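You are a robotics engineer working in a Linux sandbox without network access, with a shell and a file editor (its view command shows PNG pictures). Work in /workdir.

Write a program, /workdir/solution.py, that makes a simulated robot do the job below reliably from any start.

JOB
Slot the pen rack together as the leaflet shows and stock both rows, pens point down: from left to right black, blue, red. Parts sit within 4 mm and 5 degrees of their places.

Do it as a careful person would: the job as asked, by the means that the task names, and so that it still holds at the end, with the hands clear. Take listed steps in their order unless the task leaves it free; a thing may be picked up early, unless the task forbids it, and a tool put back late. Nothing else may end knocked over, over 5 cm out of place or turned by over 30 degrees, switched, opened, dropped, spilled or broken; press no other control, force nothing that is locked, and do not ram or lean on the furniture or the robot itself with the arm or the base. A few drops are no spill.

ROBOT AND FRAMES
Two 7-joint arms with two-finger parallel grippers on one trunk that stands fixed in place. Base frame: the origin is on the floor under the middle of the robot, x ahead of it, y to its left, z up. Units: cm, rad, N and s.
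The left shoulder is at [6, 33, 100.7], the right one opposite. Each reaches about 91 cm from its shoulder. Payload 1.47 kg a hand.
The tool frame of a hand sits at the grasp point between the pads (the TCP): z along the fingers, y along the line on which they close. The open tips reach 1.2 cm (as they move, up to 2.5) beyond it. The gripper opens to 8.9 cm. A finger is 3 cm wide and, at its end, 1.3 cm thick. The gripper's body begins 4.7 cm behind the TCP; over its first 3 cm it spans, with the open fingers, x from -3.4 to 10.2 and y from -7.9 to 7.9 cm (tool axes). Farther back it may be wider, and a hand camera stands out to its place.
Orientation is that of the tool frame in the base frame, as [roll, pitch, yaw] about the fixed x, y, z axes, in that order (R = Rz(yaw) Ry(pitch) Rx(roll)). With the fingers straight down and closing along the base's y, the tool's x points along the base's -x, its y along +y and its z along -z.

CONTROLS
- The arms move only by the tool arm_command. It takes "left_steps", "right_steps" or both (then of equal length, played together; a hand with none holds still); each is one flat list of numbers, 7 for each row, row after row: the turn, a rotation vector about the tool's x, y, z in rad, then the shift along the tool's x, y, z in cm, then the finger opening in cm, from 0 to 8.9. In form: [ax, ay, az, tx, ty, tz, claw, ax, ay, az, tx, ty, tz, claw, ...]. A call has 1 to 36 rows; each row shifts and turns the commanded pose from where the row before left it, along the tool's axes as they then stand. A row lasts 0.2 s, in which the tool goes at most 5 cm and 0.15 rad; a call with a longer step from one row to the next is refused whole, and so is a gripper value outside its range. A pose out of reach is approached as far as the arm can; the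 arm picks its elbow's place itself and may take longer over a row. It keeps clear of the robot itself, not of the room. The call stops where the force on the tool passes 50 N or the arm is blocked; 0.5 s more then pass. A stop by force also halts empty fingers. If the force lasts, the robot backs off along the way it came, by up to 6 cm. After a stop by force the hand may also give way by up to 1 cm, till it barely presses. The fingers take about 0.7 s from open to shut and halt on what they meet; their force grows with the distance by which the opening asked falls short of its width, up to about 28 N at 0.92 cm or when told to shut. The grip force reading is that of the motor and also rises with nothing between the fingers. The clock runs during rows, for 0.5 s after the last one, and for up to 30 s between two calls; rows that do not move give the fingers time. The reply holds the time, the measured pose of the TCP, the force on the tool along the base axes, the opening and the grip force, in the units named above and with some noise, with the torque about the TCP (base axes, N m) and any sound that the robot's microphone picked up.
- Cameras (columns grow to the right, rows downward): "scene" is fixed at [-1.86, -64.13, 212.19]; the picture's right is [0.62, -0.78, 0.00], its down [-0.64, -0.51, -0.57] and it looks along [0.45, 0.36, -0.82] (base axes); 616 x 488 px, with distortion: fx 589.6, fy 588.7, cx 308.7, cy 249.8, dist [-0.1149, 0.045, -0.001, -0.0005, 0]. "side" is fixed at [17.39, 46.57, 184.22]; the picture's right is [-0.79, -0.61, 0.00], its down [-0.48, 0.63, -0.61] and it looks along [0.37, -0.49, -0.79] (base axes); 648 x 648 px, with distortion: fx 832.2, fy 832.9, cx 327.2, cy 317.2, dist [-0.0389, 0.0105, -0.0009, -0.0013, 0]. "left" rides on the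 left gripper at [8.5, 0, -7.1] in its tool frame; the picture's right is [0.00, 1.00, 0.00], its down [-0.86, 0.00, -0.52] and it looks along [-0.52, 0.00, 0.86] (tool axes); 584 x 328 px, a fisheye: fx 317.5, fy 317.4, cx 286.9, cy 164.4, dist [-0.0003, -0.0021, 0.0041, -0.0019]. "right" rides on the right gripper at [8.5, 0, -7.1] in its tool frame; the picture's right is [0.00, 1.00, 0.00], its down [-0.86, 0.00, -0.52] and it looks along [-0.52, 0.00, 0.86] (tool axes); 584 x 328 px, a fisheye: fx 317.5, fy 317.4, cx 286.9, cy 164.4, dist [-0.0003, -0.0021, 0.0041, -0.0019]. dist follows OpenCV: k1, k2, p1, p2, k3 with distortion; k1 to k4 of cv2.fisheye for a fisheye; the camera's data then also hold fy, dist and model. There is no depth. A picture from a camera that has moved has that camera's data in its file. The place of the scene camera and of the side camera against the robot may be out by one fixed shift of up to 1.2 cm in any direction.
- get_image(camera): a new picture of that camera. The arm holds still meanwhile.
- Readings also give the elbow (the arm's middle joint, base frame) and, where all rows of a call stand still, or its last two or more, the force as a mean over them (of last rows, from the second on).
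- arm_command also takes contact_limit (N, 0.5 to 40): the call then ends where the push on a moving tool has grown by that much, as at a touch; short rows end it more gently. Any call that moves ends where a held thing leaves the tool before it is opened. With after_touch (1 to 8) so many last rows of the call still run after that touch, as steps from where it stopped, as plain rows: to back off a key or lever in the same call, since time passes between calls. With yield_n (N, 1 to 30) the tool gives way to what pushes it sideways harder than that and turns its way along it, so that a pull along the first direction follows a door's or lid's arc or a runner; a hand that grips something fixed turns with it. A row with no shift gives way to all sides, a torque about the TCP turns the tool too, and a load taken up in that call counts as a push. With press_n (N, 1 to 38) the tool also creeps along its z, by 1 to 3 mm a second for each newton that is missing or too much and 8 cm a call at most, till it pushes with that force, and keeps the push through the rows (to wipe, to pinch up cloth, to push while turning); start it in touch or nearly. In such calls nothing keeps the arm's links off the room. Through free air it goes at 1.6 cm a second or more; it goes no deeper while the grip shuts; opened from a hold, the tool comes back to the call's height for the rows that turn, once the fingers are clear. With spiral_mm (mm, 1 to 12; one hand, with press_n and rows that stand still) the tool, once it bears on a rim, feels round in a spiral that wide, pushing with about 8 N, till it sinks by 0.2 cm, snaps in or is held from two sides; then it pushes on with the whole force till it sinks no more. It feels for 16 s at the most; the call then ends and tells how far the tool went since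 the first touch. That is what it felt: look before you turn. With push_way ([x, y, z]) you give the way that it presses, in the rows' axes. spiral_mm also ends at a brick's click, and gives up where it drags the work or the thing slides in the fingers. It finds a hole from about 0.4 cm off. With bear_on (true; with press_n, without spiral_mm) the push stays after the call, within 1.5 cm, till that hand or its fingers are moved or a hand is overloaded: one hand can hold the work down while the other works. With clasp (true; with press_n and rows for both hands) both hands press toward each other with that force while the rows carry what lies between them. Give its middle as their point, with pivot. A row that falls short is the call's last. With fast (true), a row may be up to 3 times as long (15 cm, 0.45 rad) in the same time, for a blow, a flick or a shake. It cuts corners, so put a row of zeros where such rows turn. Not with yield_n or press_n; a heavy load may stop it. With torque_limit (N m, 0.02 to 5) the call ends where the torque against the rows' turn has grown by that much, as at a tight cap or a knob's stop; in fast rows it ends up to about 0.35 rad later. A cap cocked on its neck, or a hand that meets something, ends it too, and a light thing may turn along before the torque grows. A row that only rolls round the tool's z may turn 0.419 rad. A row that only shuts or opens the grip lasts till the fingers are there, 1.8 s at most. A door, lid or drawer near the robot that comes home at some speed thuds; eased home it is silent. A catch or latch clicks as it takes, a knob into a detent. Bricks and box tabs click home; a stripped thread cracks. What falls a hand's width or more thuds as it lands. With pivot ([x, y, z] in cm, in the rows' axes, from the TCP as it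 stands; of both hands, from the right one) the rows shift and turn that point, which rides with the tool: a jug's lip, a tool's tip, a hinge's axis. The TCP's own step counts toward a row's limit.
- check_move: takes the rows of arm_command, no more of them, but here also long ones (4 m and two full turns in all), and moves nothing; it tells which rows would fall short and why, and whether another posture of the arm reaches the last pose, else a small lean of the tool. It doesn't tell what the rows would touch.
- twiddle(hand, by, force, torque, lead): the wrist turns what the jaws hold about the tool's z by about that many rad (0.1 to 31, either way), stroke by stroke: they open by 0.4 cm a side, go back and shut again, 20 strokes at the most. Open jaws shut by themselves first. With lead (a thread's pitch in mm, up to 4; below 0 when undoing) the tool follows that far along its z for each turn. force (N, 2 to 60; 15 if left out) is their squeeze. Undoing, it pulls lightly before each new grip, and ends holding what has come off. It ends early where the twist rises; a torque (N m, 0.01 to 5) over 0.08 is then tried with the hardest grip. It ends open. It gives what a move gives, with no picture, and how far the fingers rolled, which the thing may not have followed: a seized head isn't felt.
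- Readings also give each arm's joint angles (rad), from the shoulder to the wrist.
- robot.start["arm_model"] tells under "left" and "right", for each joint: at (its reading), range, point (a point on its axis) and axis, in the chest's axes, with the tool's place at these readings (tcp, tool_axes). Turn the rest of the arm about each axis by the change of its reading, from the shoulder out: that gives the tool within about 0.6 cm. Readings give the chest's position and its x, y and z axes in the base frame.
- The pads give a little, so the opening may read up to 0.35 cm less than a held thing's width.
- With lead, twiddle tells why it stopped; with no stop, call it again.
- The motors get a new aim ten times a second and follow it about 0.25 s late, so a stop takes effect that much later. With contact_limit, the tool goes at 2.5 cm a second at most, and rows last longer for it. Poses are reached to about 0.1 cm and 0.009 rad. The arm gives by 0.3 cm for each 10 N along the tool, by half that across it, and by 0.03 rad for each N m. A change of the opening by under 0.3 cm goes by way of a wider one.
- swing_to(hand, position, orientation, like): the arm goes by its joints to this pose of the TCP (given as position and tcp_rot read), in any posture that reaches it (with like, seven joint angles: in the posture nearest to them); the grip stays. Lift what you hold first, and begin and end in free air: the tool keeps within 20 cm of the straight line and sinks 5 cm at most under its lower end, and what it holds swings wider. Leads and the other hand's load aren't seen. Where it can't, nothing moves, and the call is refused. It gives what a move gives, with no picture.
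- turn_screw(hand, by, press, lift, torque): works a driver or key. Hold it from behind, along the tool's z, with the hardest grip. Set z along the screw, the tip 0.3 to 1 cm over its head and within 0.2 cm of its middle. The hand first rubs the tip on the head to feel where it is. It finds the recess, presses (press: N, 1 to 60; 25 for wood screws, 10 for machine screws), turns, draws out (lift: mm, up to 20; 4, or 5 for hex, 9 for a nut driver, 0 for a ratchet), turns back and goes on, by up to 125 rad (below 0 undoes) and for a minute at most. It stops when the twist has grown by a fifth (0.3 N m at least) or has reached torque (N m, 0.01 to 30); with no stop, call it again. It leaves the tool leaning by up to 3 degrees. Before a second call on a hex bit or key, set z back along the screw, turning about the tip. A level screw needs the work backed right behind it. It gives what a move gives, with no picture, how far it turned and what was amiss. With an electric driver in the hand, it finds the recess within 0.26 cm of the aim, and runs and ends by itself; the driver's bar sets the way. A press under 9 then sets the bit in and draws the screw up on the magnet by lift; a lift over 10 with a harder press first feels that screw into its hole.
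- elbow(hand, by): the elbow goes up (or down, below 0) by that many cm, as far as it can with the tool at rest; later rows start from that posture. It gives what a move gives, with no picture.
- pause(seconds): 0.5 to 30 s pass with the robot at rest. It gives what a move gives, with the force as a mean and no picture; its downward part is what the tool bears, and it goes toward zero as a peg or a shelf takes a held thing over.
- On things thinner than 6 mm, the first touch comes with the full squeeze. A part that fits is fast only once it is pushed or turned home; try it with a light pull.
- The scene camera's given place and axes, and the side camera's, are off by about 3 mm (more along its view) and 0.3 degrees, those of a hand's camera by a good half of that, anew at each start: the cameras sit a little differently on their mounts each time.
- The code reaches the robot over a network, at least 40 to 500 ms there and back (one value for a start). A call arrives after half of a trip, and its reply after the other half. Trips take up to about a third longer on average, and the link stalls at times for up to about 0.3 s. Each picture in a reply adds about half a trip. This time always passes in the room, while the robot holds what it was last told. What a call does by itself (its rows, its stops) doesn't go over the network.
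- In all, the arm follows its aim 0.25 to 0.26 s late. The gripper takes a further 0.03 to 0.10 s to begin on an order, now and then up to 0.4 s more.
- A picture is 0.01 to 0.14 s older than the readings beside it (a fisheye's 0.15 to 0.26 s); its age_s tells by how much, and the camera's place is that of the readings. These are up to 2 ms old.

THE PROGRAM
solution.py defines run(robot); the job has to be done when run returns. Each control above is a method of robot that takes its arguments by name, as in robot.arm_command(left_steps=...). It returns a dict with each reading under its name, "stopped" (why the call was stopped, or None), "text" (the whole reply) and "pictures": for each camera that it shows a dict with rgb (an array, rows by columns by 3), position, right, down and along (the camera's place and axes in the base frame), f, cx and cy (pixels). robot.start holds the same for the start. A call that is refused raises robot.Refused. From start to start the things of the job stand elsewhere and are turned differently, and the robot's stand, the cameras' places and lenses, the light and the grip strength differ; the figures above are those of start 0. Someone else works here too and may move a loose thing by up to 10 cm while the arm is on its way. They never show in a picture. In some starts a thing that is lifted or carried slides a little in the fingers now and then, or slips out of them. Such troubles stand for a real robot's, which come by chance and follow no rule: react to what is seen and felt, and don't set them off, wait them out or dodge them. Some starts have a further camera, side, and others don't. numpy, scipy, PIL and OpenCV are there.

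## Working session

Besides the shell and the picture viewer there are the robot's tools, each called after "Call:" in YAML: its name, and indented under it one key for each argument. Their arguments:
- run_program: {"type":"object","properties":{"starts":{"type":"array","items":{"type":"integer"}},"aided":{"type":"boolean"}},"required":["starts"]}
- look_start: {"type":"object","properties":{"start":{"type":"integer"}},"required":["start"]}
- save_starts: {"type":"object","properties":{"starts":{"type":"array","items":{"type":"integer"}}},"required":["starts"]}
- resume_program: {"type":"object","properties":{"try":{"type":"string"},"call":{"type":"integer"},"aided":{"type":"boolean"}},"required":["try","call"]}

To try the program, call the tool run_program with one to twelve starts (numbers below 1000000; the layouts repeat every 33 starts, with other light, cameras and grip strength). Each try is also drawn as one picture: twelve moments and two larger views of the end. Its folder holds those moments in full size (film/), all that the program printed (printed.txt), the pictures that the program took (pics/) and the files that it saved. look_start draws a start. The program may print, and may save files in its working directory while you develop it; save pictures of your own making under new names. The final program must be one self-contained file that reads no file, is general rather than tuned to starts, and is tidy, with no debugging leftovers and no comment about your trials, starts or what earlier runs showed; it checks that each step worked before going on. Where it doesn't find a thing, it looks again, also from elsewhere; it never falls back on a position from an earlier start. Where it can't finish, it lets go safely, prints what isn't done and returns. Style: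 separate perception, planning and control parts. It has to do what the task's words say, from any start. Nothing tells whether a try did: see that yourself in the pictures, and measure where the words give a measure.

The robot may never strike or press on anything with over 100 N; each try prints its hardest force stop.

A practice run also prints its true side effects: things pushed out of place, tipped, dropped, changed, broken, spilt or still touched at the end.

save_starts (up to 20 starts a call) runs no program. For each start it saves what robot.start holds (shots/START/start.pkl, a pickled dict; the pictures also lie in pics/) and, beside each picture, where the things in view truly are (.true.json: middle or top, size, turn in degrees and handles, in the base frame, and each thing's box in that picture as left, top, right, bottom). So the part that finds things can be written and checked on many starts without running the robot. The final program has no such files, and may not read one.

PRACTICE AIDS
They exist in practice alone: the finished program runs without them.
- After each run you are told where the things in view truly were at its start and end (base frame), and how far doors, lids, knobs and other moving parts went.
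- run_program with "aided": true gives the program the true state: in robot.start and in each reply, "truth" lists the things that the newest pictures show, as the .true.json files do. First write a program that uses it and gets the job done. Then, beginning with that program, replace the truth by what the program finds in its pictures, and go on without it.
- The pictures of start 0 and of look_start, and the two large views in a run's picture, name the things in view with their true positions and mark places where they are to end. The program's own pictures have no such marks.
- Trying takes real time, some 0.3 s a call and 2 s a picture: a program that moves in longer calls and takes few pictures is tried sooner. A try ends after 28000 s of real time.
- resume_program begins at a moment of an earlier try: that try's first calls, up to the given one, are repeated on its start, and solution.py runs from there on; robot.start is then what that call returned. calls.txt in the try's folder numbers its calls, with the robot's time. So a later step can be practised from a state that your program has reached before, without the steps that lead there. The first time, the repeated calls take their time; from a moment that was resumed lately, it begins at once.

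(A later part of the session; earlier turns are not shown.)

```bash
cd /workdir && wc -l src/*.py && cat src/00_head.py src/10_geometry.py src/20_shapes.py
```

```text
    25 src/00_head.py
   212 src/10_geometry.py
   222 src/20_shapes.py
   244 src/30_vision.py
   143 src/35_find.py
   129 src/36_strays.py
   214 src/38_scene.py
    86 src/40_body.py
   215 src/45_plan.py
   139 src/50_control.py
   380 src/60_job.py
  2009 total
"""Assemble the slot-together pen rack and stock it with pens.

Lengths are in cm, forces in N and angles in degrees unless a name says otherwise.
Poses are 4 x 4 matrices in the robot's base frame.
"""

import contextlib
import itertools
import math

import cv2
import numpy as np
from scipy.ndimage import gaussian_filter, maximum_filter
from scipy.sparse.csgraph import dijkstra
from scipy.spatial.transform import Rotation


class Trouble(Exception):
    """A step did not work; the message says what was seen or felt."""


class Blocked(Trouble):
    """An arm has no way to where it should go; nothing has moved."""


# ======================================================================
# Geometry
# ======================================================================

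X, Y, Z = np.eye(3)
RANDOM = np.random.default_rng(0)


def unit(v):
    v = np.asarray(v, float)
    return v / np.maximum(np.linalg.norm(v, axis=-1, keepdims=True), 1e-12)


def turn(vector):
    """Rotation matrix of a rotation vector."""
    angle = math.sqrt(vector[0] ** 2 + vector[1] ** 2 + vector[2] ** 2)
    if angle < 1e-12:
        return np.eye(3)
    x, y, z = vector[0] / angle, vector[1] / angle, vector[2] / angle
    k = np.array([[0, -z, y], [z, 0, -x], [-y, x, 0]])
    return np.eye(3) + math.sin(angle) * k + (1 - math.cos(angle)) * k @ k


def turn_vector(rotation):
    """Rotation vector of a rotation matrix."""
    skew = np.array([rotation[2, 1] - rotation[1, 2], rotation[0, 2] - rotation[2, 0],
                     rotation[1, 0] - rotation[0, 1]]) / 2
    sine, cosine = math.sqrt(skew @ skew), (np.trace(rotation) - 1) / 2
    if cosine < -0.99:
        return Rotation.from_matrix(rotation).as_rotvec()
    return skew if sine < 1e-9 else skew * math.atan2(sine, cosine) / sine


def pose(rotation=None, position=(0, 0, 0)):
    result = np.eye(4)
    if rotation is not None:
        result[:3, :3] = rotation
    result[:3, 3] = position
    return result


def shift(x=0.0, y=0.0, z=0.0):
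    return pose(None, (x, y, z))


def spin(axis, degrees):
    return pose(turn(np.asarray(axis, float) * math.radians(degrees)))


def inverse(frame):
    return pose(frame[:3, :3].T, -frame[:3, :3].T @ frame[:3, 3])


def squared(frame):
    """The frame with its rounding errors taken out."""
    left, _, right = np.linalg.svd(frame[:3, :3])
    return pose(left @ right, frame[:3, 3])


def moved(frame, offset):
    """The frame shifted along the base axes."""
    return pose(frame[:3, :3], frame[:3, 3] + offset)


def apply(frame, points):
    return np.asarray(points, float) @ frame[:3, :3].T + frame[:3, 3]


def as_frame(twist):
    """Small motion [shift, rotation vector] as a frame."""
    return pose(turn(twist[3:]), twist[:3])


def as_twist(frame):
    return np.concatenate([frame[:3, 3], turn_vector(frame[:3, :3])])


def line(a, b, step, degrees):
    """Poses along the straight way from a to b, both included, at most a step and an angle apart."""
    twist = as_twist(inverse(a) @ b)
    count = max(1, math.ceil(max(np.linalg.norm(twist[:3]) / step, math.degrees(np.linalg.norm(twist[3:])) / degrees)))
    shares = np.linspace(0, 1, count + 1)[:, None]
    rotations = Rotation.from_rotvec(shares * twist[3:]).as_matrix()
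    return a @ frames_from(rotations[..., 0], rotations[..., 2], shares * twist[:3])


def gap_between(a, b):
    """Distance in cm and angle in degrees between two poses."""
    twist = as_twist(inverse(a) @ b)
    return np.array([np.linalg.norm(twist[:3]), math.degrees(np.linalg.norm(twist[3:]))])


def heading(vector):
    return math.degrees(math.atan2(vector[1], vector[0]))


def slant(vector):
    """Angle in degrees between a direction and straight up."""
    return math.degrees(math.acos(np.clip(unit(vector)[2], -1, 1)))


def wrap(degrees):
    return (degrees + 180) % 360 - 180


def hand_pose(position, azimuth, tilt=0.0, roll=0.0):
    """Tool pose with the fingers down and the camera side toward the azimuth.

    Tilt swings the fingers toward the camera side, roll swings them along the closing line.
    """
    return shift(*position) @ spin(Z, azimuth) @ spin(X, 180) @ spin(Y, tilt) @ spin(X, roll)


class Boxes:
    """A set of oriented boxes, for hiding edges and for clearance checks."""

    def __init__(self, frames=(), halves=()):
        self.frames = np.reshape(np.array(frames, float), (-1, 4, 4))
        self.halves = np.reshape(np.array(halves, float), (-1, 3))

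    @classmethod
    def spanning(cls, *spans):
        """Axis-aligned boxes, each given as (x0, x1, y0, y1, z0, z1)."""
        spans = np.reshape(np.array(spans, float), (-1, 3, 2))
        return cls([shift(*middle) for middle in spans.mean(2)], abs(spans[..., 1] - spans[..., 0]) / 2)

    @classmethod
    def joined(cls, sets):
        sets = [cls()] + list(sets)
        return cls(np.concatenate([s.frames for s in sets]), np.concatenate([s.halves for s in sets]))

    def placed(self, frame):
        return Boxes(frame @ self.frames, self.halves)

    def local(self, points):
        """Points in each box's axes: boxes by points by 3."""
        return (points[None] - self.frames[:, None, :3, 3]) @ self.frames[:, :3, :3]

    def holds(self, points):
        """Which points lie in a box."""
        return (abs(self.local(points)) <= self.halves[:, None]).all(2).any(0)

    def hides(self, points, eye, slack=0.04):
        """Which points have a box between them and the eye."""
        if not len(self.frames) or not len(points):
            return np.zeros(len(points), bool)
        start, end = self.local(points), self.local(eye[None])
        halves = self.halves[:, None] - slack
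        outside = (abs(end) > halves).any(2)
        way = end - start
        way[abs(way) < 1e-9] = 1e-9
        low, high = (-halves - start) / way, (halves - start) / way
        enter, leave = np.minimum(low, high).max(2), np.maximum(low, high).min(2)
        return ((enter < leave) & (leave > 0) & (enter < 1) & outside).any(0)

    def distances(self, eye, rays):
        """How far each ray from the eye goes before it meets a box; boxes around the eye do not count."""
        result = np.full(rays.shape[:-1], np.inf)
        for frame, half, start in zip(self.frames, self.halves, self.local(eye[None])[:, 0]):
            near = rays @ (frame[:3, 3] - eye) > math.sqrt(start @ start - half @ half) if start @ start > half @ half else result > 0
            way = rays[near] @ frame[:3, :3] + 1e-12
            enter, leave = ((-half * np.sign(way) - start) / way).max(1), ((half * np.sign(way) - start) / way).min(1)
            result[near] = np.minimum(result[near], np.where((enter < leave) & (enter > 0), enter, np.inf))
        return result

    def grown(self, margin):
        return Boxes(self.frames, self.halves + margin)

    def swept(self, way):
        """The boxes widened to cover a shift."""
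        frames = self.frames.copy()
        frames[:, :3, 3] += way / 2
        return Boxes(frames, self.halves + abs(way @ self.frames[:, :3, :3]) / 2)

    def gaps(self, frames, halves, cap=4.0):
        """For boxes given as frames (..., 4, 4) and halves (..., 3): the room to this set, up to cap."""
        shape = frames.shape[:-2]
        frames, halves = frames.reshape(-1, 4, 4), np.broadcast_to(halves, shape + (3,)).reshape(-1, 3)
        result = np.full(len(frames), cap)
        if len(self.frames) and len(frames):
            excess = np.maximum(abs(self.local(frames[:, :3, 3])) - self.halves[:, None], 0)
            mine, theirs = np.nonzero(np.linalg.norm(excess, axis=2) < np.linalg.norm(halves, axis=1) + cap)
            np.minimum.at(result, theirs, separation(self.frames[mine], self.halves[mine], frames[theirs], halves[theirs]))
        return result.reshape(shape)


def separation(frames_a, a, frames_b, b):
    """Widest gap between paired boxes with halves a and b along a separating axis; below 0 they overlap."""
    back = frames_a[:, :3, :3].transpose(0, 2, 1)
    r = back @ frames_b[:, :3, :3]
    t = back @ (frames_b[:, :3, 3:] - frames_a[:, :3, 3:])
    size, a, b = abs(r), a[:, :, None], b[:, None, :]
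    faces_a = abs(t) - a - (size * b).sum(2, keepdims=True)
    faces_b = abs((r * t).sum(1, keepdims=True)) - b - (size * a).sum(1, keepdims=True)
    i, j = [1, 2, 0], [2, 0, 1]
    edges = (abs(t[:, j] * r[:, i] - t[:, i] * r[:, j]) - a[:, i] * size[:, j] - a[:, j] * size[:, i]
             - b[:, :, i] * size[:, :, j] - b[:, :, j] * size[:, :, i] - 1e-4) / np.sqrt(1.0001 - r * r)
    return np.maximum(np.maximum(faces_a.max((1, 2)), faces_b.max((1, 2))), edges.max((1, 2)))


def frames_from(x_axes, z_axes, positions):
    """A stack of poses from stacks of axes and positions."""
    frames = np.zeros((len(positions), 4, 4))
    frames[:, :3] = np.stack([x_axes, np.cross(z_axes, x_axes), z_axes, positions], -1)
    frames[:, 3, 3] = 1
    return frames


def dot(a, b):
    return (a * b).sum(-1, keepdims=True)


# ======================================================================
# The things: their shapes, and where they belong in the rack
# ======================================================================

class Shape:
    """A rigid thing in its own axes: boxes that fill it and samples along its edges.

    Each sample has the direction of its edge, the normals of the broad and of the narrow face
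    that meet there, and the way across the narrow face to the edge on its other side.
    """

    def __init__(self, colour, *spans, spacing=0.45):
        self.colour, self.boxes, self.spacing = colour, Boxes.spanning(*spans), spacing
        self.points, self.along, self.broad, self.narrow, self.across = (np.zeros((0, 3)) for _ in range(5))

    def add_edge(self, a, b, broad, narrow, depth):
        a, b = np.array(a, float), np.array(b, float)
        length = np.linalg.norm(b - a)
        if length < 0.3:
            return
        end = min(0.25, length / 2)
        count = int((length - 2 * end) / self.spacing) + 1
        spots = np.linspace(end, length - end, count) if count > 1 else np.array([length / 2])
        direction = (b - a) / length
        self.points = np.vstack([self.points, a + spots[:, None] * direction])
        for name, value in (("along", direction), ("broad", broad), ("narrow", narrow),
                            ("across", -depth * np.asarray(broad))):
            setattr(self, name, np.vstack([getattr(self, name), np.tile(value, (count, 1))]))

    def add_rim(self, corners, normal, depth, hole=False):
        """A closed outline on a broad face; its walls reach depth behind that face."""
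        corners = np.array(corners, float)
        following = np.roll(corners, -1, 0)
        sense = np.sign(np.cross(corners, following).sum(0) @ normal) * (-1 if hole else 1)
        for a, b in zip(corners, following):
            self.add_edge(a, b, normal, sense * np.cross(unit(b - a), normal), depth)

    def add_block(self, x0, x1, y0, y1, z0, z1):
        """Top rim and upright edges of a block."""
        corners = [(x0, y0, z1), (x1, y0, z1), (x1, y1, z1), (x0, y1, z1)]
        self.add_rim(corners, Z, z1 - z0)
        for x, y, _ in corners:
            self.add_edge((x, y, z0), (x, y, z1), X * np.sign(2 * x - x0 - x1), Y * np.sign(2 * y - y0 - y1), x1 - x0)

    def add_sheet(self, corners, normal, holes=()):
        """Both rims of a flat part and of its holes, and its sharp corners; these are given in its middle plane."""
        corners = np.array(corners, float)
        for side in (normal, -normal):
            self.add_rim(corners + side * SHEET / 2, side, SHEET)
            for hole in holes:
                self.add_rim(np.array(hole) + side * SHEET / 2, side, SHEET, hole=True)
        legs = np.roll(corners, -1, 0) - corners
        axis = normal * np.sign(np.cross(corners, legs).sum(0) @ normal)
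        for corner, before, after in zip(corners, np.roll(legs, 1, 0), legs):
            if np.cross(unit(before), unit(after)) @ axis > 0.9:
                self.add_edge(corner - normal * SHEET / 2, corner + normal * SHEET / 2, np.cross(unit(before), axis),
                              np.cross(unit(after), axis), np.linalg.norm(after))

    def edges(self, eye):
        """Edge samples turned to the eye: points, directions, ways inward, whether they are contours,
        and the way across the narrow face where that face shows."""
        ray = eye - self.points
        broad, narrow = dot(self.broad, ray)[:, 0] > 0, dot(self.narrow, ray)[:, 0] > 0
        shown = broad | narrow
        return [values[shown] for values in (self.points, self.along, -self.broad - self.narrow, broad != narrow,
                                             self.across * narrow[:, None])]


class RoundShape:
    """A turned thing along its z axis, given as (height, radius) pairs, with heights where its colour changes."""

    colour = "any"

    def __init__(self, profile, bands, *spans):
        heights, radii = np.array(profile, float).T
        self.boxes = Boxes.spanning(*spans)
        self.heights = np.arange(heights[0] + 0.3, heights[-1] - 0.2, 0.3)
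        self.radii = np.interp(self.heights, heights, radii)
        self.arcs = np.array([(*band, angle) for band in bands for angle in (-0.35, 0, 0.35)]
                             + [(*profile[-1], angle) for angle in np.linspace(1.7, 2 * math.pi - 1.7, 7)])

    def edges(self, eye):
        near = unit([eye[0], eye[1], 0])
        side = np.cross(Z, near)
        flanks = [self.heights[:, None] * Z + sign * self.radii[:, None] * side for sign in (1, -1)]
        height, radius, angle = self.arcs.T[..., None]
        points = np.vstack(flanks + [height * Z + radius * (np.cos(angle) * near + np.sin(angle) * side)])
        along = np.vstack([np.tile(Z, (2 * len(self.heights), 1)), np.cos(angle) * side - np.sin(angle) * near])
        return points, along, points * [-1, -1, 0], np.ones(len(points), bool), np.zeros_like(points)


def centred(x, y, length, width, z):
    return [(x + sx * length / 2, y + sy * width / 2, z) for sx, sy in ((-1, -1), (1, -1), (1, 1), (-1, 1))]


SHEET = 0.5                                  # thickness of all flat parts
SLAB_TOP, STEP_TOP, GROOVE_FLOOR = 2.0, 5.4, 0.6
GROOVE_Y, GROOVE_LENGTH = 6.61, 13.02
SIDE_LENGTH, SIDE_HEIGHT = 12.9, 12.4
ROW_X = (-3.95, 1.65)                        # front row, back row
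SHOULDER_Z = (5.38, 8.8)                     # where the plates rest on a side panel
TAB_LENGTH, TAB_HEIGHT = 1.6, 1.0
COLUMN_Y = (3.6, 0.0, -3.6)                  # left to right, seen from the front
HOLE, POCKET_DEPTH = 1.46, 1.0
FORK_X, FORK_FLOOR, NOTCH_DEPTH = 5.04, 10.24, 2.0
PLATE_WIDTH, PLATE_LENGTH = 3.8, 16.6
HEADER_LENGTH, HEADER_HEIGHT = 17.6, 12.5
PEN_LENGTH = 14.2
COLOURS = ("black", "blue", "red")


def base_shape():
    slab, step = (-7.55, 7.55, -8.5, 8.5, 0, SLAB_TOP), (-0.54, 3.83, -5.8, 5.8, SLAB_TOP, STEP_TOP)
    shape = Shape("white", slab, step)
    shape.add_block(*slab)
    shape.add_block(*step)
    for y in (GROOVE_Y, -GROOVE_Y):
        shape.add_rim(centred(0, y, GROOVE_LENGTH, 0.62, SLAB_TOP), Z, SLAB_TOP - GROOVE_FLOOR, hole=True)
    for (x, z), y in itertools.product(zip(ROW_X, (SLAB_TOP, STEP_TOP)), COLUMN_Y):
        shape.add_rim(centred(x, y, HOLE, HOLE, z), Z, POCKET_DEPTH, hole=True)
    return shape


def side_shape():
    """Origin in the middle of the bottom edge, x toward the fork."""
    end, half, (low, high), top = SIDE_LENGTH / 2, SHEET / 2, SHOULDER_Z, SIDE_HEIGHT
    riser, near, far = 3.93, FORK_X - 0.3, FORK_X + 0.3
    tabs = [(x - TAB_LENGTH / 2, x + TAB_LENGTH / 2, z, z + TAB_HEIGHT) for x, z in zip(ROW_X, SHOULDER_Z)]
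    pieces = [(-end, end, 0, low), (-0.85, end, low, high), (riser, end, high, FORK_FLOOR),
              (riser, near, FORK_FLOOR, top), (far, end, FORK_FLOOR, top)] + tabs
    shape = Shape("white", *[(x0, x1, -half, half, z0, z1) for x0, x1, z0, z1 in pieces], spacing=0.35)

    def over(x0, x1, z0, z1):
        return [(x0, z0), (x0, z1 - 0.2), (x0 + 0.2, z1), (x1 - 0.2, z1), (x1, z1 - 0.2), (x1, z0)]

    fork = [(near - 0.13, top), (near, top - 0.13), (near, FORK_FLOOR), (far, FORK_FLOOR), (far, top - 0.13), (far + 0.13, top)]
    outline = ([(-end, 0), (-end, low)] + over(*tabs[0]) + [(-1.66, low), (-0.83, high)] + over(*tabs[1])
               + [(riser, high), (riser, top)] + fork + [(end, top), (end, 0)])
    shape.add_sheet([(x, 0, z) for x, z in outline], Y)
    return shape


def plate_shape():
    """Origin in the very middle, y along its length."""
    x, y, z = PLATE_WIDTH / 2, PLATE_LENGTH / 2, SHEET / 2
    shape = Shape("white", (-x, x, -y, y, -z, z), spacing=0.35)
    holes = [centred(0, at, HOLE, HOLE, 0) for at in COLUMN_Y] + [centred(0, at, 1.72, 0.62, 0) for at in (GROOVE_Y, -GROOVE_Y)]
    shape.add_sheet(centred(0, 0, PLATE_WIDTH, PLATE_LENGTH, 0), Z, holes)
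    return shape


def header_shape():
    """Origin in the middle of the bottom edge, x toward its back."""
    end, top, half = HEADER_LENGTH / 2, HEADER_HEIGHT, SHEET / 2
    shape = Shape("white", (-half, half, -end, end, 0, top))
    inner, outer = GROOVE_Y - 0.32, GROOVE_Y + 0.32
    left = [(inner, 0), (inner, NOTCH_DEPTH), (outer, NOTCH_DEPTH), (outer, 0), (end, 0),
            (end, top - 0.7), (end - 0.25, top - 0.25), (end - 0.7, top)]
    shape.add_sheet([(0, y, z) for y, z in left + [(-y, z) for y, z in reversed(left)]], X)
    return shape


def block_shape(depth, width, height):
    span = (-depth / 2, depth / 2, -width / 2, width / 2, 0, height)
    shape = Shape("wood", span)
    shape.add_block(*span)
    return shape


BASE, SIDE, PLATE, HEADER = base_shape(), side_shape(), plate_shape(), header_shape()
HOLDER, PEN_BLOCK = block_shape(12.5, 20.0, 2.0), block_shape(9.0, 12.5, 5.0)
PEN = RoundShape([(0, 0.1), (1.55, 0.45), (2.0, 0.5), (12.9, 0.51), (13.05, 0.3), (PEN_LENGTH, 0.3)],
                 [(1.55, 0.45), (5.05, 0.5), (7.82, 0.5), (13.05, 0.3)],
                 (-0.55, 0.55, -0.55, 0.55, 0, 13.05), (-0.3, 0.3, -0.3, 0.3, 13.05, PEN_LENGTH))
LEAFLET = Shape("white")                     # origin in the middle of its front foot, x toward its back
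LEAFLET.boxes = Boxes([spin(Y, 25) @ shift(1, 0, 15)], [(1.5, 21.5, 15.5)])
SPINS = {SIDE: [0], HEADER: [0], PLATE: [0, 180], PEN: range(0, 360, 15)}      # turns about z that leave a part the same


class Seat:
    """A part's place in the axes of the base, whose x runs from its front to its back.

    Ends are the points of the part that must find their openings, and guides the seats of the parts that have
    these openings (None for the base). Over its place, the part reaches them at the height entry,
    and is clear of the rack at the height clear.
    """

    def __init__(self, name, shape, frame, ends, guides, entry, clear=None, colour=None):
        self.name, self.shape, self.frame, self.ends, self.guides = name, shape, frame, np.array(ends, float), guides
        self.entry, self.clear, self.colour = entry, clear or entry, colour
        self.hover = self.clear + 1.2


def rack_steps():
    """The seats, step by step as in the leaflet."""
    corners, slots = np.outer((1, -1), SIDE_LENGTH / 2 * X), np.outer((1, -1), GROOVE_Y * Y)
    sides = [Seat(f"{name} side panel", SIDE, shift(0, y, GROOVE_FLOOR), corners, [None, None], SLAB_TOP - GROOVE_FLOOR)
             for name, y in (("left", GROOVE_Y), ("right", -GROOVE_Y))]
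    plates = [Seat(f"{name} hole plate", PLATE, shift(x, 0, GROOVE_FLOOR + z + SHEET / 2), slots - SHEET / 2 * Z, sides, TAB_HEIGHT)
              for name, x, z in zip(("front", "back"), ROW_X, SHOULDER_Z)]
    header = Seat("header", HEADER, shift(FORK_X, 0, GROOVE_FLOOR + FORK_FLOOR - NOTCH_DEPTH), slots, sides,
                  NOTCH_DEPTH, NOTCH_DEPTH + SIDE_HEIGHT - FORK_FLOOR)
    pens = [Seat(f"{colour} pen of the {name} row", PEN, shift(x, y, floor), [(0, 0, 0)], [plate],
                 plate.frame[2, 3] + SHEET / 2 - floor, colour=colour)
            for name, x, floor, plate in (("back", ROW_X[1], STEP_TOP - POCKET_DEPTH, plates[1]),
                                          ("front", ROW_X[0], SLAB_TOP - POCKET_DEPTH, plates[0]))
            for colour, y in zip(COLOURS, COLUMN_Y)]
    return [sides, plates, [header], pens[:3], pens[3:]]


STEPS = rack_steps()
SEATS = [seat for step in STEPS for seat in step]

# Places in the axes of the panel holder and of the pen block.
HOLDER_SLOTS = [shift(x, 0, 0.6) for x in (-4.5, 0.0, 4.5)]
BLOCK_HOLES = [shift(x, y, 0.6) for x in (-2.4, 2.4) for y in (4.2, 0.0, -4.2)]
HOLDER_ROOM = Boxes.spanning(*[(x - 0.4, x + 0.4 + lean, -end, end, 2, 13)
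                               for x, end, lean in ((-4.5, 6.6, 0), (0, 6.6, 0), (4.5, 8.9, 0.7))])
BLOCK_ROOM = Boxes.joined(PEN.boxes.placed(hole) for hole in BLOCK_HOLES)
REST_HEIGHT = 1.2
```

```bash
cd /workdir && cat src/30_vision.py
```

```text
# ======================================================================
# Perception: pictures and model fitting
# ======================================================================

LABELS = {"table": 0, "white": 1, "wood": 2}
PIXEL_NOISE = 0.5                            # of one edge sample, allowing for errors that neighbours share
FAINTEST = 6.0                               # the weakest change of colour across a pixel that counts as an edge
SHAPE_NOISE = 0.02                           # how far a real edge may lie from that of its shape
MOUNT_SPREAD = np.array([0.2, 0.2, 0.3, 0.003, 0.003, 0.003])


def camera_pose(picture):
    return squared(pose(np.column_stack([picture["right"], picture["down"], picture["along"]]), picture["position"]))


class Camera:
    """A lens, and how the camera has been found to sit against its given pose."""

    def __init__(self, picture):
        self.focal = np.array([picture["f"], picture.get("fy", picture["f"])])
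        self.centre = np.array([picture["cx"], picture["cy"]])
        self.size = np.array(np.shape(picture["rgb"])[1::-1])
        self.fisheye = picture.get("model") == "fisheye"
        self.dist = np.concatenate([np.ravel(picture.get("dist", [])), np.zeros(5)])
        self.error, self.gains = np.eye(4), None

    def develop(self, rgb):
        """A picture smoothed, and scaled so that the brightest things in the camera's first one are white."""
        image = cv2.GaussianBlur(np.asarray(rgb, np.float32), (0, 0), 0.6)
        if self.gains is None:
            darkest = image.min(2)
            self.gains = 200 / image[darkest >= np.percentile(darkest, 98)].mean(0)
        return image * self.gains

    def project(self, local):
        x, y, z, k = local[..., 0], local[..., 1], local[..., 2], self.dist
        if self.fisheye:
            radius = np.hypot(x, y) + 1e-12
            angle = np.minimum(np.arctan2(radius, z), 1.4)
            a2 = angle * angle
            scale = angle * (1 + a2 * (k[0] + a2 * (k[1] + a2 * (k[2] + a2 * k[3])))) / radius
            u, v = x * scale, y * scale
        else:
            x, y = x / np.maximum(z, 1e-3), y / np.maximum(z, 1e-3)
            r2 = np.minimum(x * x + y * y, 1.0)
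            scale = 1 + r2 * (k[0] + r2 * (k[1] + r2 * k[4]))
            u = x * scale + 2 * k[2] * x * y + k[3] * (r2 + 2 * x * x)
            v = y * scale + k[2] * (r2 + 2 * y * y) + 2 * k[3] * x * y
        return np.stack([u, v], -1) * self.focal + self.centre

    def rays(self):
        """The direction in which each pixel looks."""
        pixels = np.stack(np.meshgrid(*map(np.arange, self.size)), -1)
        spread = (pixels - self.centre) / self.focal
        for _ in range(3):
            angle = np.linalg.norm(spread, axis=2, keepdims=True)
            rays = np.dstack([spread * np.sinc(angle / math.pi), np.cos(angle)])
            spread += (pixels - self.project(rays)) / self.focal
        return rays


class View:
    """A camera at one place, with the robot's parts that block its sight, and the picture if one was taken."""

    def __init__(self, camera, given, blocked, rgb=None):
        self.camera, self.given, self.blocked = camera, given, blocked
        self.image = None if rgb is None else camera.develop(rgb)

    @property
    def pose(self):
        return self.given @ self.camera.error

    def project(self, points):
        frame = self.pose
        return self.camera.project((points - frame[:3, 3]) @ frame[:3, :3])

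    def sees(self, points, others):
        """Which points lie in the picture with nothing before them."""
        pixels = self.project(points)
        result = ((pixels >= 4) & (pixels <= self.camera.size - 5)).all(-1)
        result[result] = ~Boxes.joined([others, self.blocked]).hides(points[result], self.pose[:3, 3])
        return result

    def colours(self, pixels):
        """Colours at pixel positions given in an array of shape (n, m, 2)."""
        return cv2.remap(self.image, pixels.astype(np.float32), None, cv2.INTER_LINEAR, borderMode=cv2.BORDER_REPLICATE)


def label(colours):
    """How much each colour looks like the green table, a white part or wood, from 0 to 1."""
    red, green, blue = np.moveaxis(np.log(colours + 4), -1, 0)
    greenish = np.clip((green - (red + blue) / 2 - 0.05) / 0.08, 0, 1)
    warm, cold = np.clip((red - blue - 0.25) / 0.2, 0, 1), np.clip((blue - red - 0.3) / 0.2, 0, 1)
    bright = np.clip((colours[..., 1] - 45) / 30, 0, 1)
    brown = np.clip((red - green - 0.04) / 0.08, 0, 1) * (red - blue > 0.12)
    wood = np.maximum(warm, brown) * (red - green < 0.75) * np.clip((colours[..., 0] - 25) / 20, 0, 1)
    return np.stack([greenish * (1 - warm) * (1 - cold), (1 - greenish) * (1 - warm) * (1 - cold) * bright, wood], -1)


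def tinted(colours, name):
    """Which colours pass for white or for one of the pens' colours."""
    if name == "white":
        return label(colours)[..., LABELS["white"]]
    red, green, blue = np.moveaxis(colours + 8, -1, 0)
    reddish, bluish = red > 1.75 * green, blue > 1.3 * np.maximum(red, green)
    return {"red": reddish, "blue": bluish & ~reddish, "black": (colours.max(-1) < 57) & ~reddish & ~bluish}[name]


class Outline:
    """The edge samples of a thing that one view can measure, and where the picture really has them.

    Samples that only just peep out from behind something else are left out.
    """

    def __init__(self, view, shape, frame, others, stride=1):
        self.view, self.colour, others = view, shape.colour, others.grown(0.12)
        eye = apply(inverse(frame), view.pose[:3, 3])
        points, along, inward, contour, across = (values[::stride] for values in shape.edges(eye))
        hiding = Boxes.joined([others, shape.boxes.placed(frame)]) if isinstance(shape, Shape) else others
        seen = view.sees(apply(frame, points), hiding)
        points, along, inward, contour, across = (values[seen] for values in (points, along, inward, contour, across))
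        pixels, ahead, within, beside = view.project(apply(frame, points + np.stack([0 * along, 0.1 * along, 0.1 * inward, across])))
        tangent = unit(ahead - pixels)
        normal = tangent[:, ::-1] * [1, -1]
        normal *= np.where(dot(within - pixels, normal) > 0, -1, 1)      # out of the thing
        width = abs(dot(beside - pixels, normal))[:, 0]
        blurred = (width > 0.6) & (width < 4)           # two edges too close to tell apart
        keep = (contour | ~blurred) & (np.linalg.norm(ahead - pixels, axis=1) > 0.25)
        self.points, self.pixels, self.tangent, self.normal = points[keep], pixels[keep], tangent[keep], normal[keep]
        zoom = view.camera.focal[0] / np.linalg.norm(eye - points, axis=1)
        self.weight = (np.where(blurred, 0.15, np.where(contour, 1.0, 0.6)) / (PIXEL_NOISE ** 2 + (SHAPE_NOISE * zoom) ** 2))[keep]
        self.leeway = np.maximum(np.where(blurred, 1.6, 0.9), 2.5 * SHAPE_NOISE * zoom)[keep]
        self.contour, self.found = contour[keep], np.ones(len(self.points), bool)

    def plausible(self, profile):
        """Along each sample's line of colours: where an edge would have the thing on its inner side."""
        if self.colour == "wood":
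            redness = np.log((profile[..., 0] + 4) / (profile[..., 1] + 4))
            inner, outer = redness[:, :-10], redness[:, 10:]
            return np.where(self.contour[:, None], (inner - outer > 0.08) & (inner > -0.08), np.minimum(inner, outer) > 0.05)
        table, white, wood = np.moveaxis(label(profile), -1, 0)
        own, foreign = (white, table + wood + (profile.max(2) < 30)) if self.colour == "white" else (1 - table, 0 * table)
        return ((own[:, 10:] - own[:, :-10]) * self.contour[:, None] < 0.4) & (foreign[:, :-10] < 0.9)

    def search(self, reach):
        """Move each sample to the best edge of its direction within reach pixels."""
        if not len(self.points):
            return self
        steps = np.arange(-reach - 1.5, reach + 1.51, 0.25)
        line = self.pixels[:, None] + steps[:, None] * self.normal[:, None]
        before, middle, after = (self.view.colours(line + k * self.tangent[:, None]) for k in (-1, 0, 1))
        profile = (before + middle + after) / 3
        strength = np.linalg.norm(profile[:, 6:-2] - profile[:, 2:-6], axis=2)
        crosswise = np.linalg.norm(after - before, axis=2)[:, 5:-5] / 2
        inner, steps = strength[:, 1:-1], steps[4:-4]
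        peak = (inner >= strength[:, 2:]) & (inner > strength[:, :-2]) & (inner > np.maximum(FAINTEST, 1.8 * crosswise))
        merit = np.where(peak & self.plausible(profile), np.sqrt(inner) * np.exp(-1.1 * (steps[1:-1] / reach) ** 2), 0)
        rough = steps[merit.argmax(1) + 1]
        mass = np.exp(-0.5 * (steps - rough[:, None]) ** 2) * strength ** 2
        fine = (mass * steps).sum(1) / np.maximum(mass.sum(1), 1e-9)
        self.pixels = self.pixels + (rough + np.clip(1.5 * (fine - rough), -0.4, 0.4))[:, None] * self.normal
        self.found = merit.max(1) > 0
        return self

    def linearise(self, frame):
        """World points, their misses in pixels across the edge, and how these change as the points shift."""
        world = apply(frame, self.points)
        pixels = self.view.project(world + np.vstack([np.zeros(3), 0.01 * np.eye(3)])[:, None])
        return world, dot(pixels[0] - self.pixels, self.normal)[:, 0], dot(pixels[1:] - pixels[0], self.normal)[..., 0].T / 0.01


class Group:
    """Shapes that move as one, each with its pose in the axes of the group."""

    def __init__(self, members):
        self.members = members
        self.boxes = Boxes.joined(shape.boxes.placed(offset) for shape, offset in members)


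def outlines_of(view, shape, frame, others):
    """The outline of a shape, or the outlines of a group's members in the axes of the group."""
    if not isinstance(shape, Group):
        return [Outline(view, shape, frame, others)]
    filled, outlines = [member.boxes.placed(frame @ offset) for member, offset in shape.members], []
    for index, (member, offset) in enumerate(shape.members):
        outlines.append(Outline(view, member, frame @ offset, Boxes.joined([others] + filled[:index] + filled[index + 1:])))
        outlines[-1].points = apply(offset, outlines[-1].points)
    return outlines


def twist_slopes(world, slopes, axes):
    """Slopes against a small motion of the points in the given axes."""
    local = slopes @ axes[:3, :3]
    return np.hstack([local, np.cross(apply(inverse(axes), world), local)])


class Fit:
    """The pose at which the edges of a shape, or of a group, best meet those in the pictures.

    The pose may leave the guess by about the spread: shifts in cm and turns in rad, in the given axes.
    Cameras listed as free have their mounts corrected along with it.
    """

    def __init__(self, shape, guess, views, spread, others=Boxes(), axes=None, reaches=(6, 3, 2), start=None, free=()):
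        axes = guess if axes is None else axes
        prior = np.concatenate([spread] + [MOUNT_SPREAD] * len(free)) ** -2.0
        state = np.concatenate([np.zeros(6) if start is None else start] + [as_twist(camera.error) for camera in free])
        self.frame = axes @ as_frame(state[:6]) @ inverse(axes) @ guess
        for reach in reaches:
            outlines = [outline.search(reach) for view in views for outline in outlines_of(view, shape, self.frame, others)]
            for scale in (reach / 2, reach / 4, max(0.4, reach / 6)):
                self.information, pull, self.misses = np.diag(prior), prior * state, []
                for outline in outlines:
                    world, misses, slopes = outline.linearise(self.frame)
                    rows = np.hstack([twist_slopes(world, slopes, axes @ as_frame(state[:6]))]
                                     + [-twist_slopes(world, slopes, outline.view.pose) * (camera is outline.view.camera)
                                        for camera in free])
                    weights = outline.weight * outline.found / (1 + (misses / scale) ** 2)
                    self.information = self.information + rows.T @ (rows * weights[:, None])
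                    pull = pull + rows.T @ (weights * misses)
                    self.misses.append(misses)
                state = state - np.linalg.solve(self.information, pull)
                self.frame = axes @ as_frame(state[:6]) @ inverse(axes) @ guess
                for index, camera in enumerate(free, 1):
                    camera.error = as_frame(state[6 * index:6 * index + 6])
        self.frame, self.outlines = squared(self.frame), outlines
        self.counts = np.array([len(outline.points) for outline in outlines])
        self.hits = np.array([(outline.found & (abs(misses) < outline.leeway)).sum() for outline, misses in zip(outlines, self.misses)])
        self.support = self.hits.sum() / (self.counts.sum() + 5.0)
        self.evidence = self.hits.sum() - 0.45 * self.counts.sum()


def best_of(fits):
    return max(fits, key=lambda fit: fit.evidence, default=None)


def search_fit(shape, guess, views, spread, others, axes=None, enough=0.8, first=None):
    """A fit from the guess or from a first offset to it; where that is poor, the best of those from around the guess."""
    best = Fit(shape, guess, views, spread, others, axes, start=first)
    loose = spread * (spread > [0.22, 0.22, 0.22, 0.025, 0.025, 0.025])
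    for start in (sign * step for step in np.diag(loose) if step.any() for sign in (1, -1)):
        if best.support < enough:
            best = best_of([best, Fit(shape, guess, views, spread, others, axes, reaches=(9, 5, 3, 2), start=start)])
    return best
```

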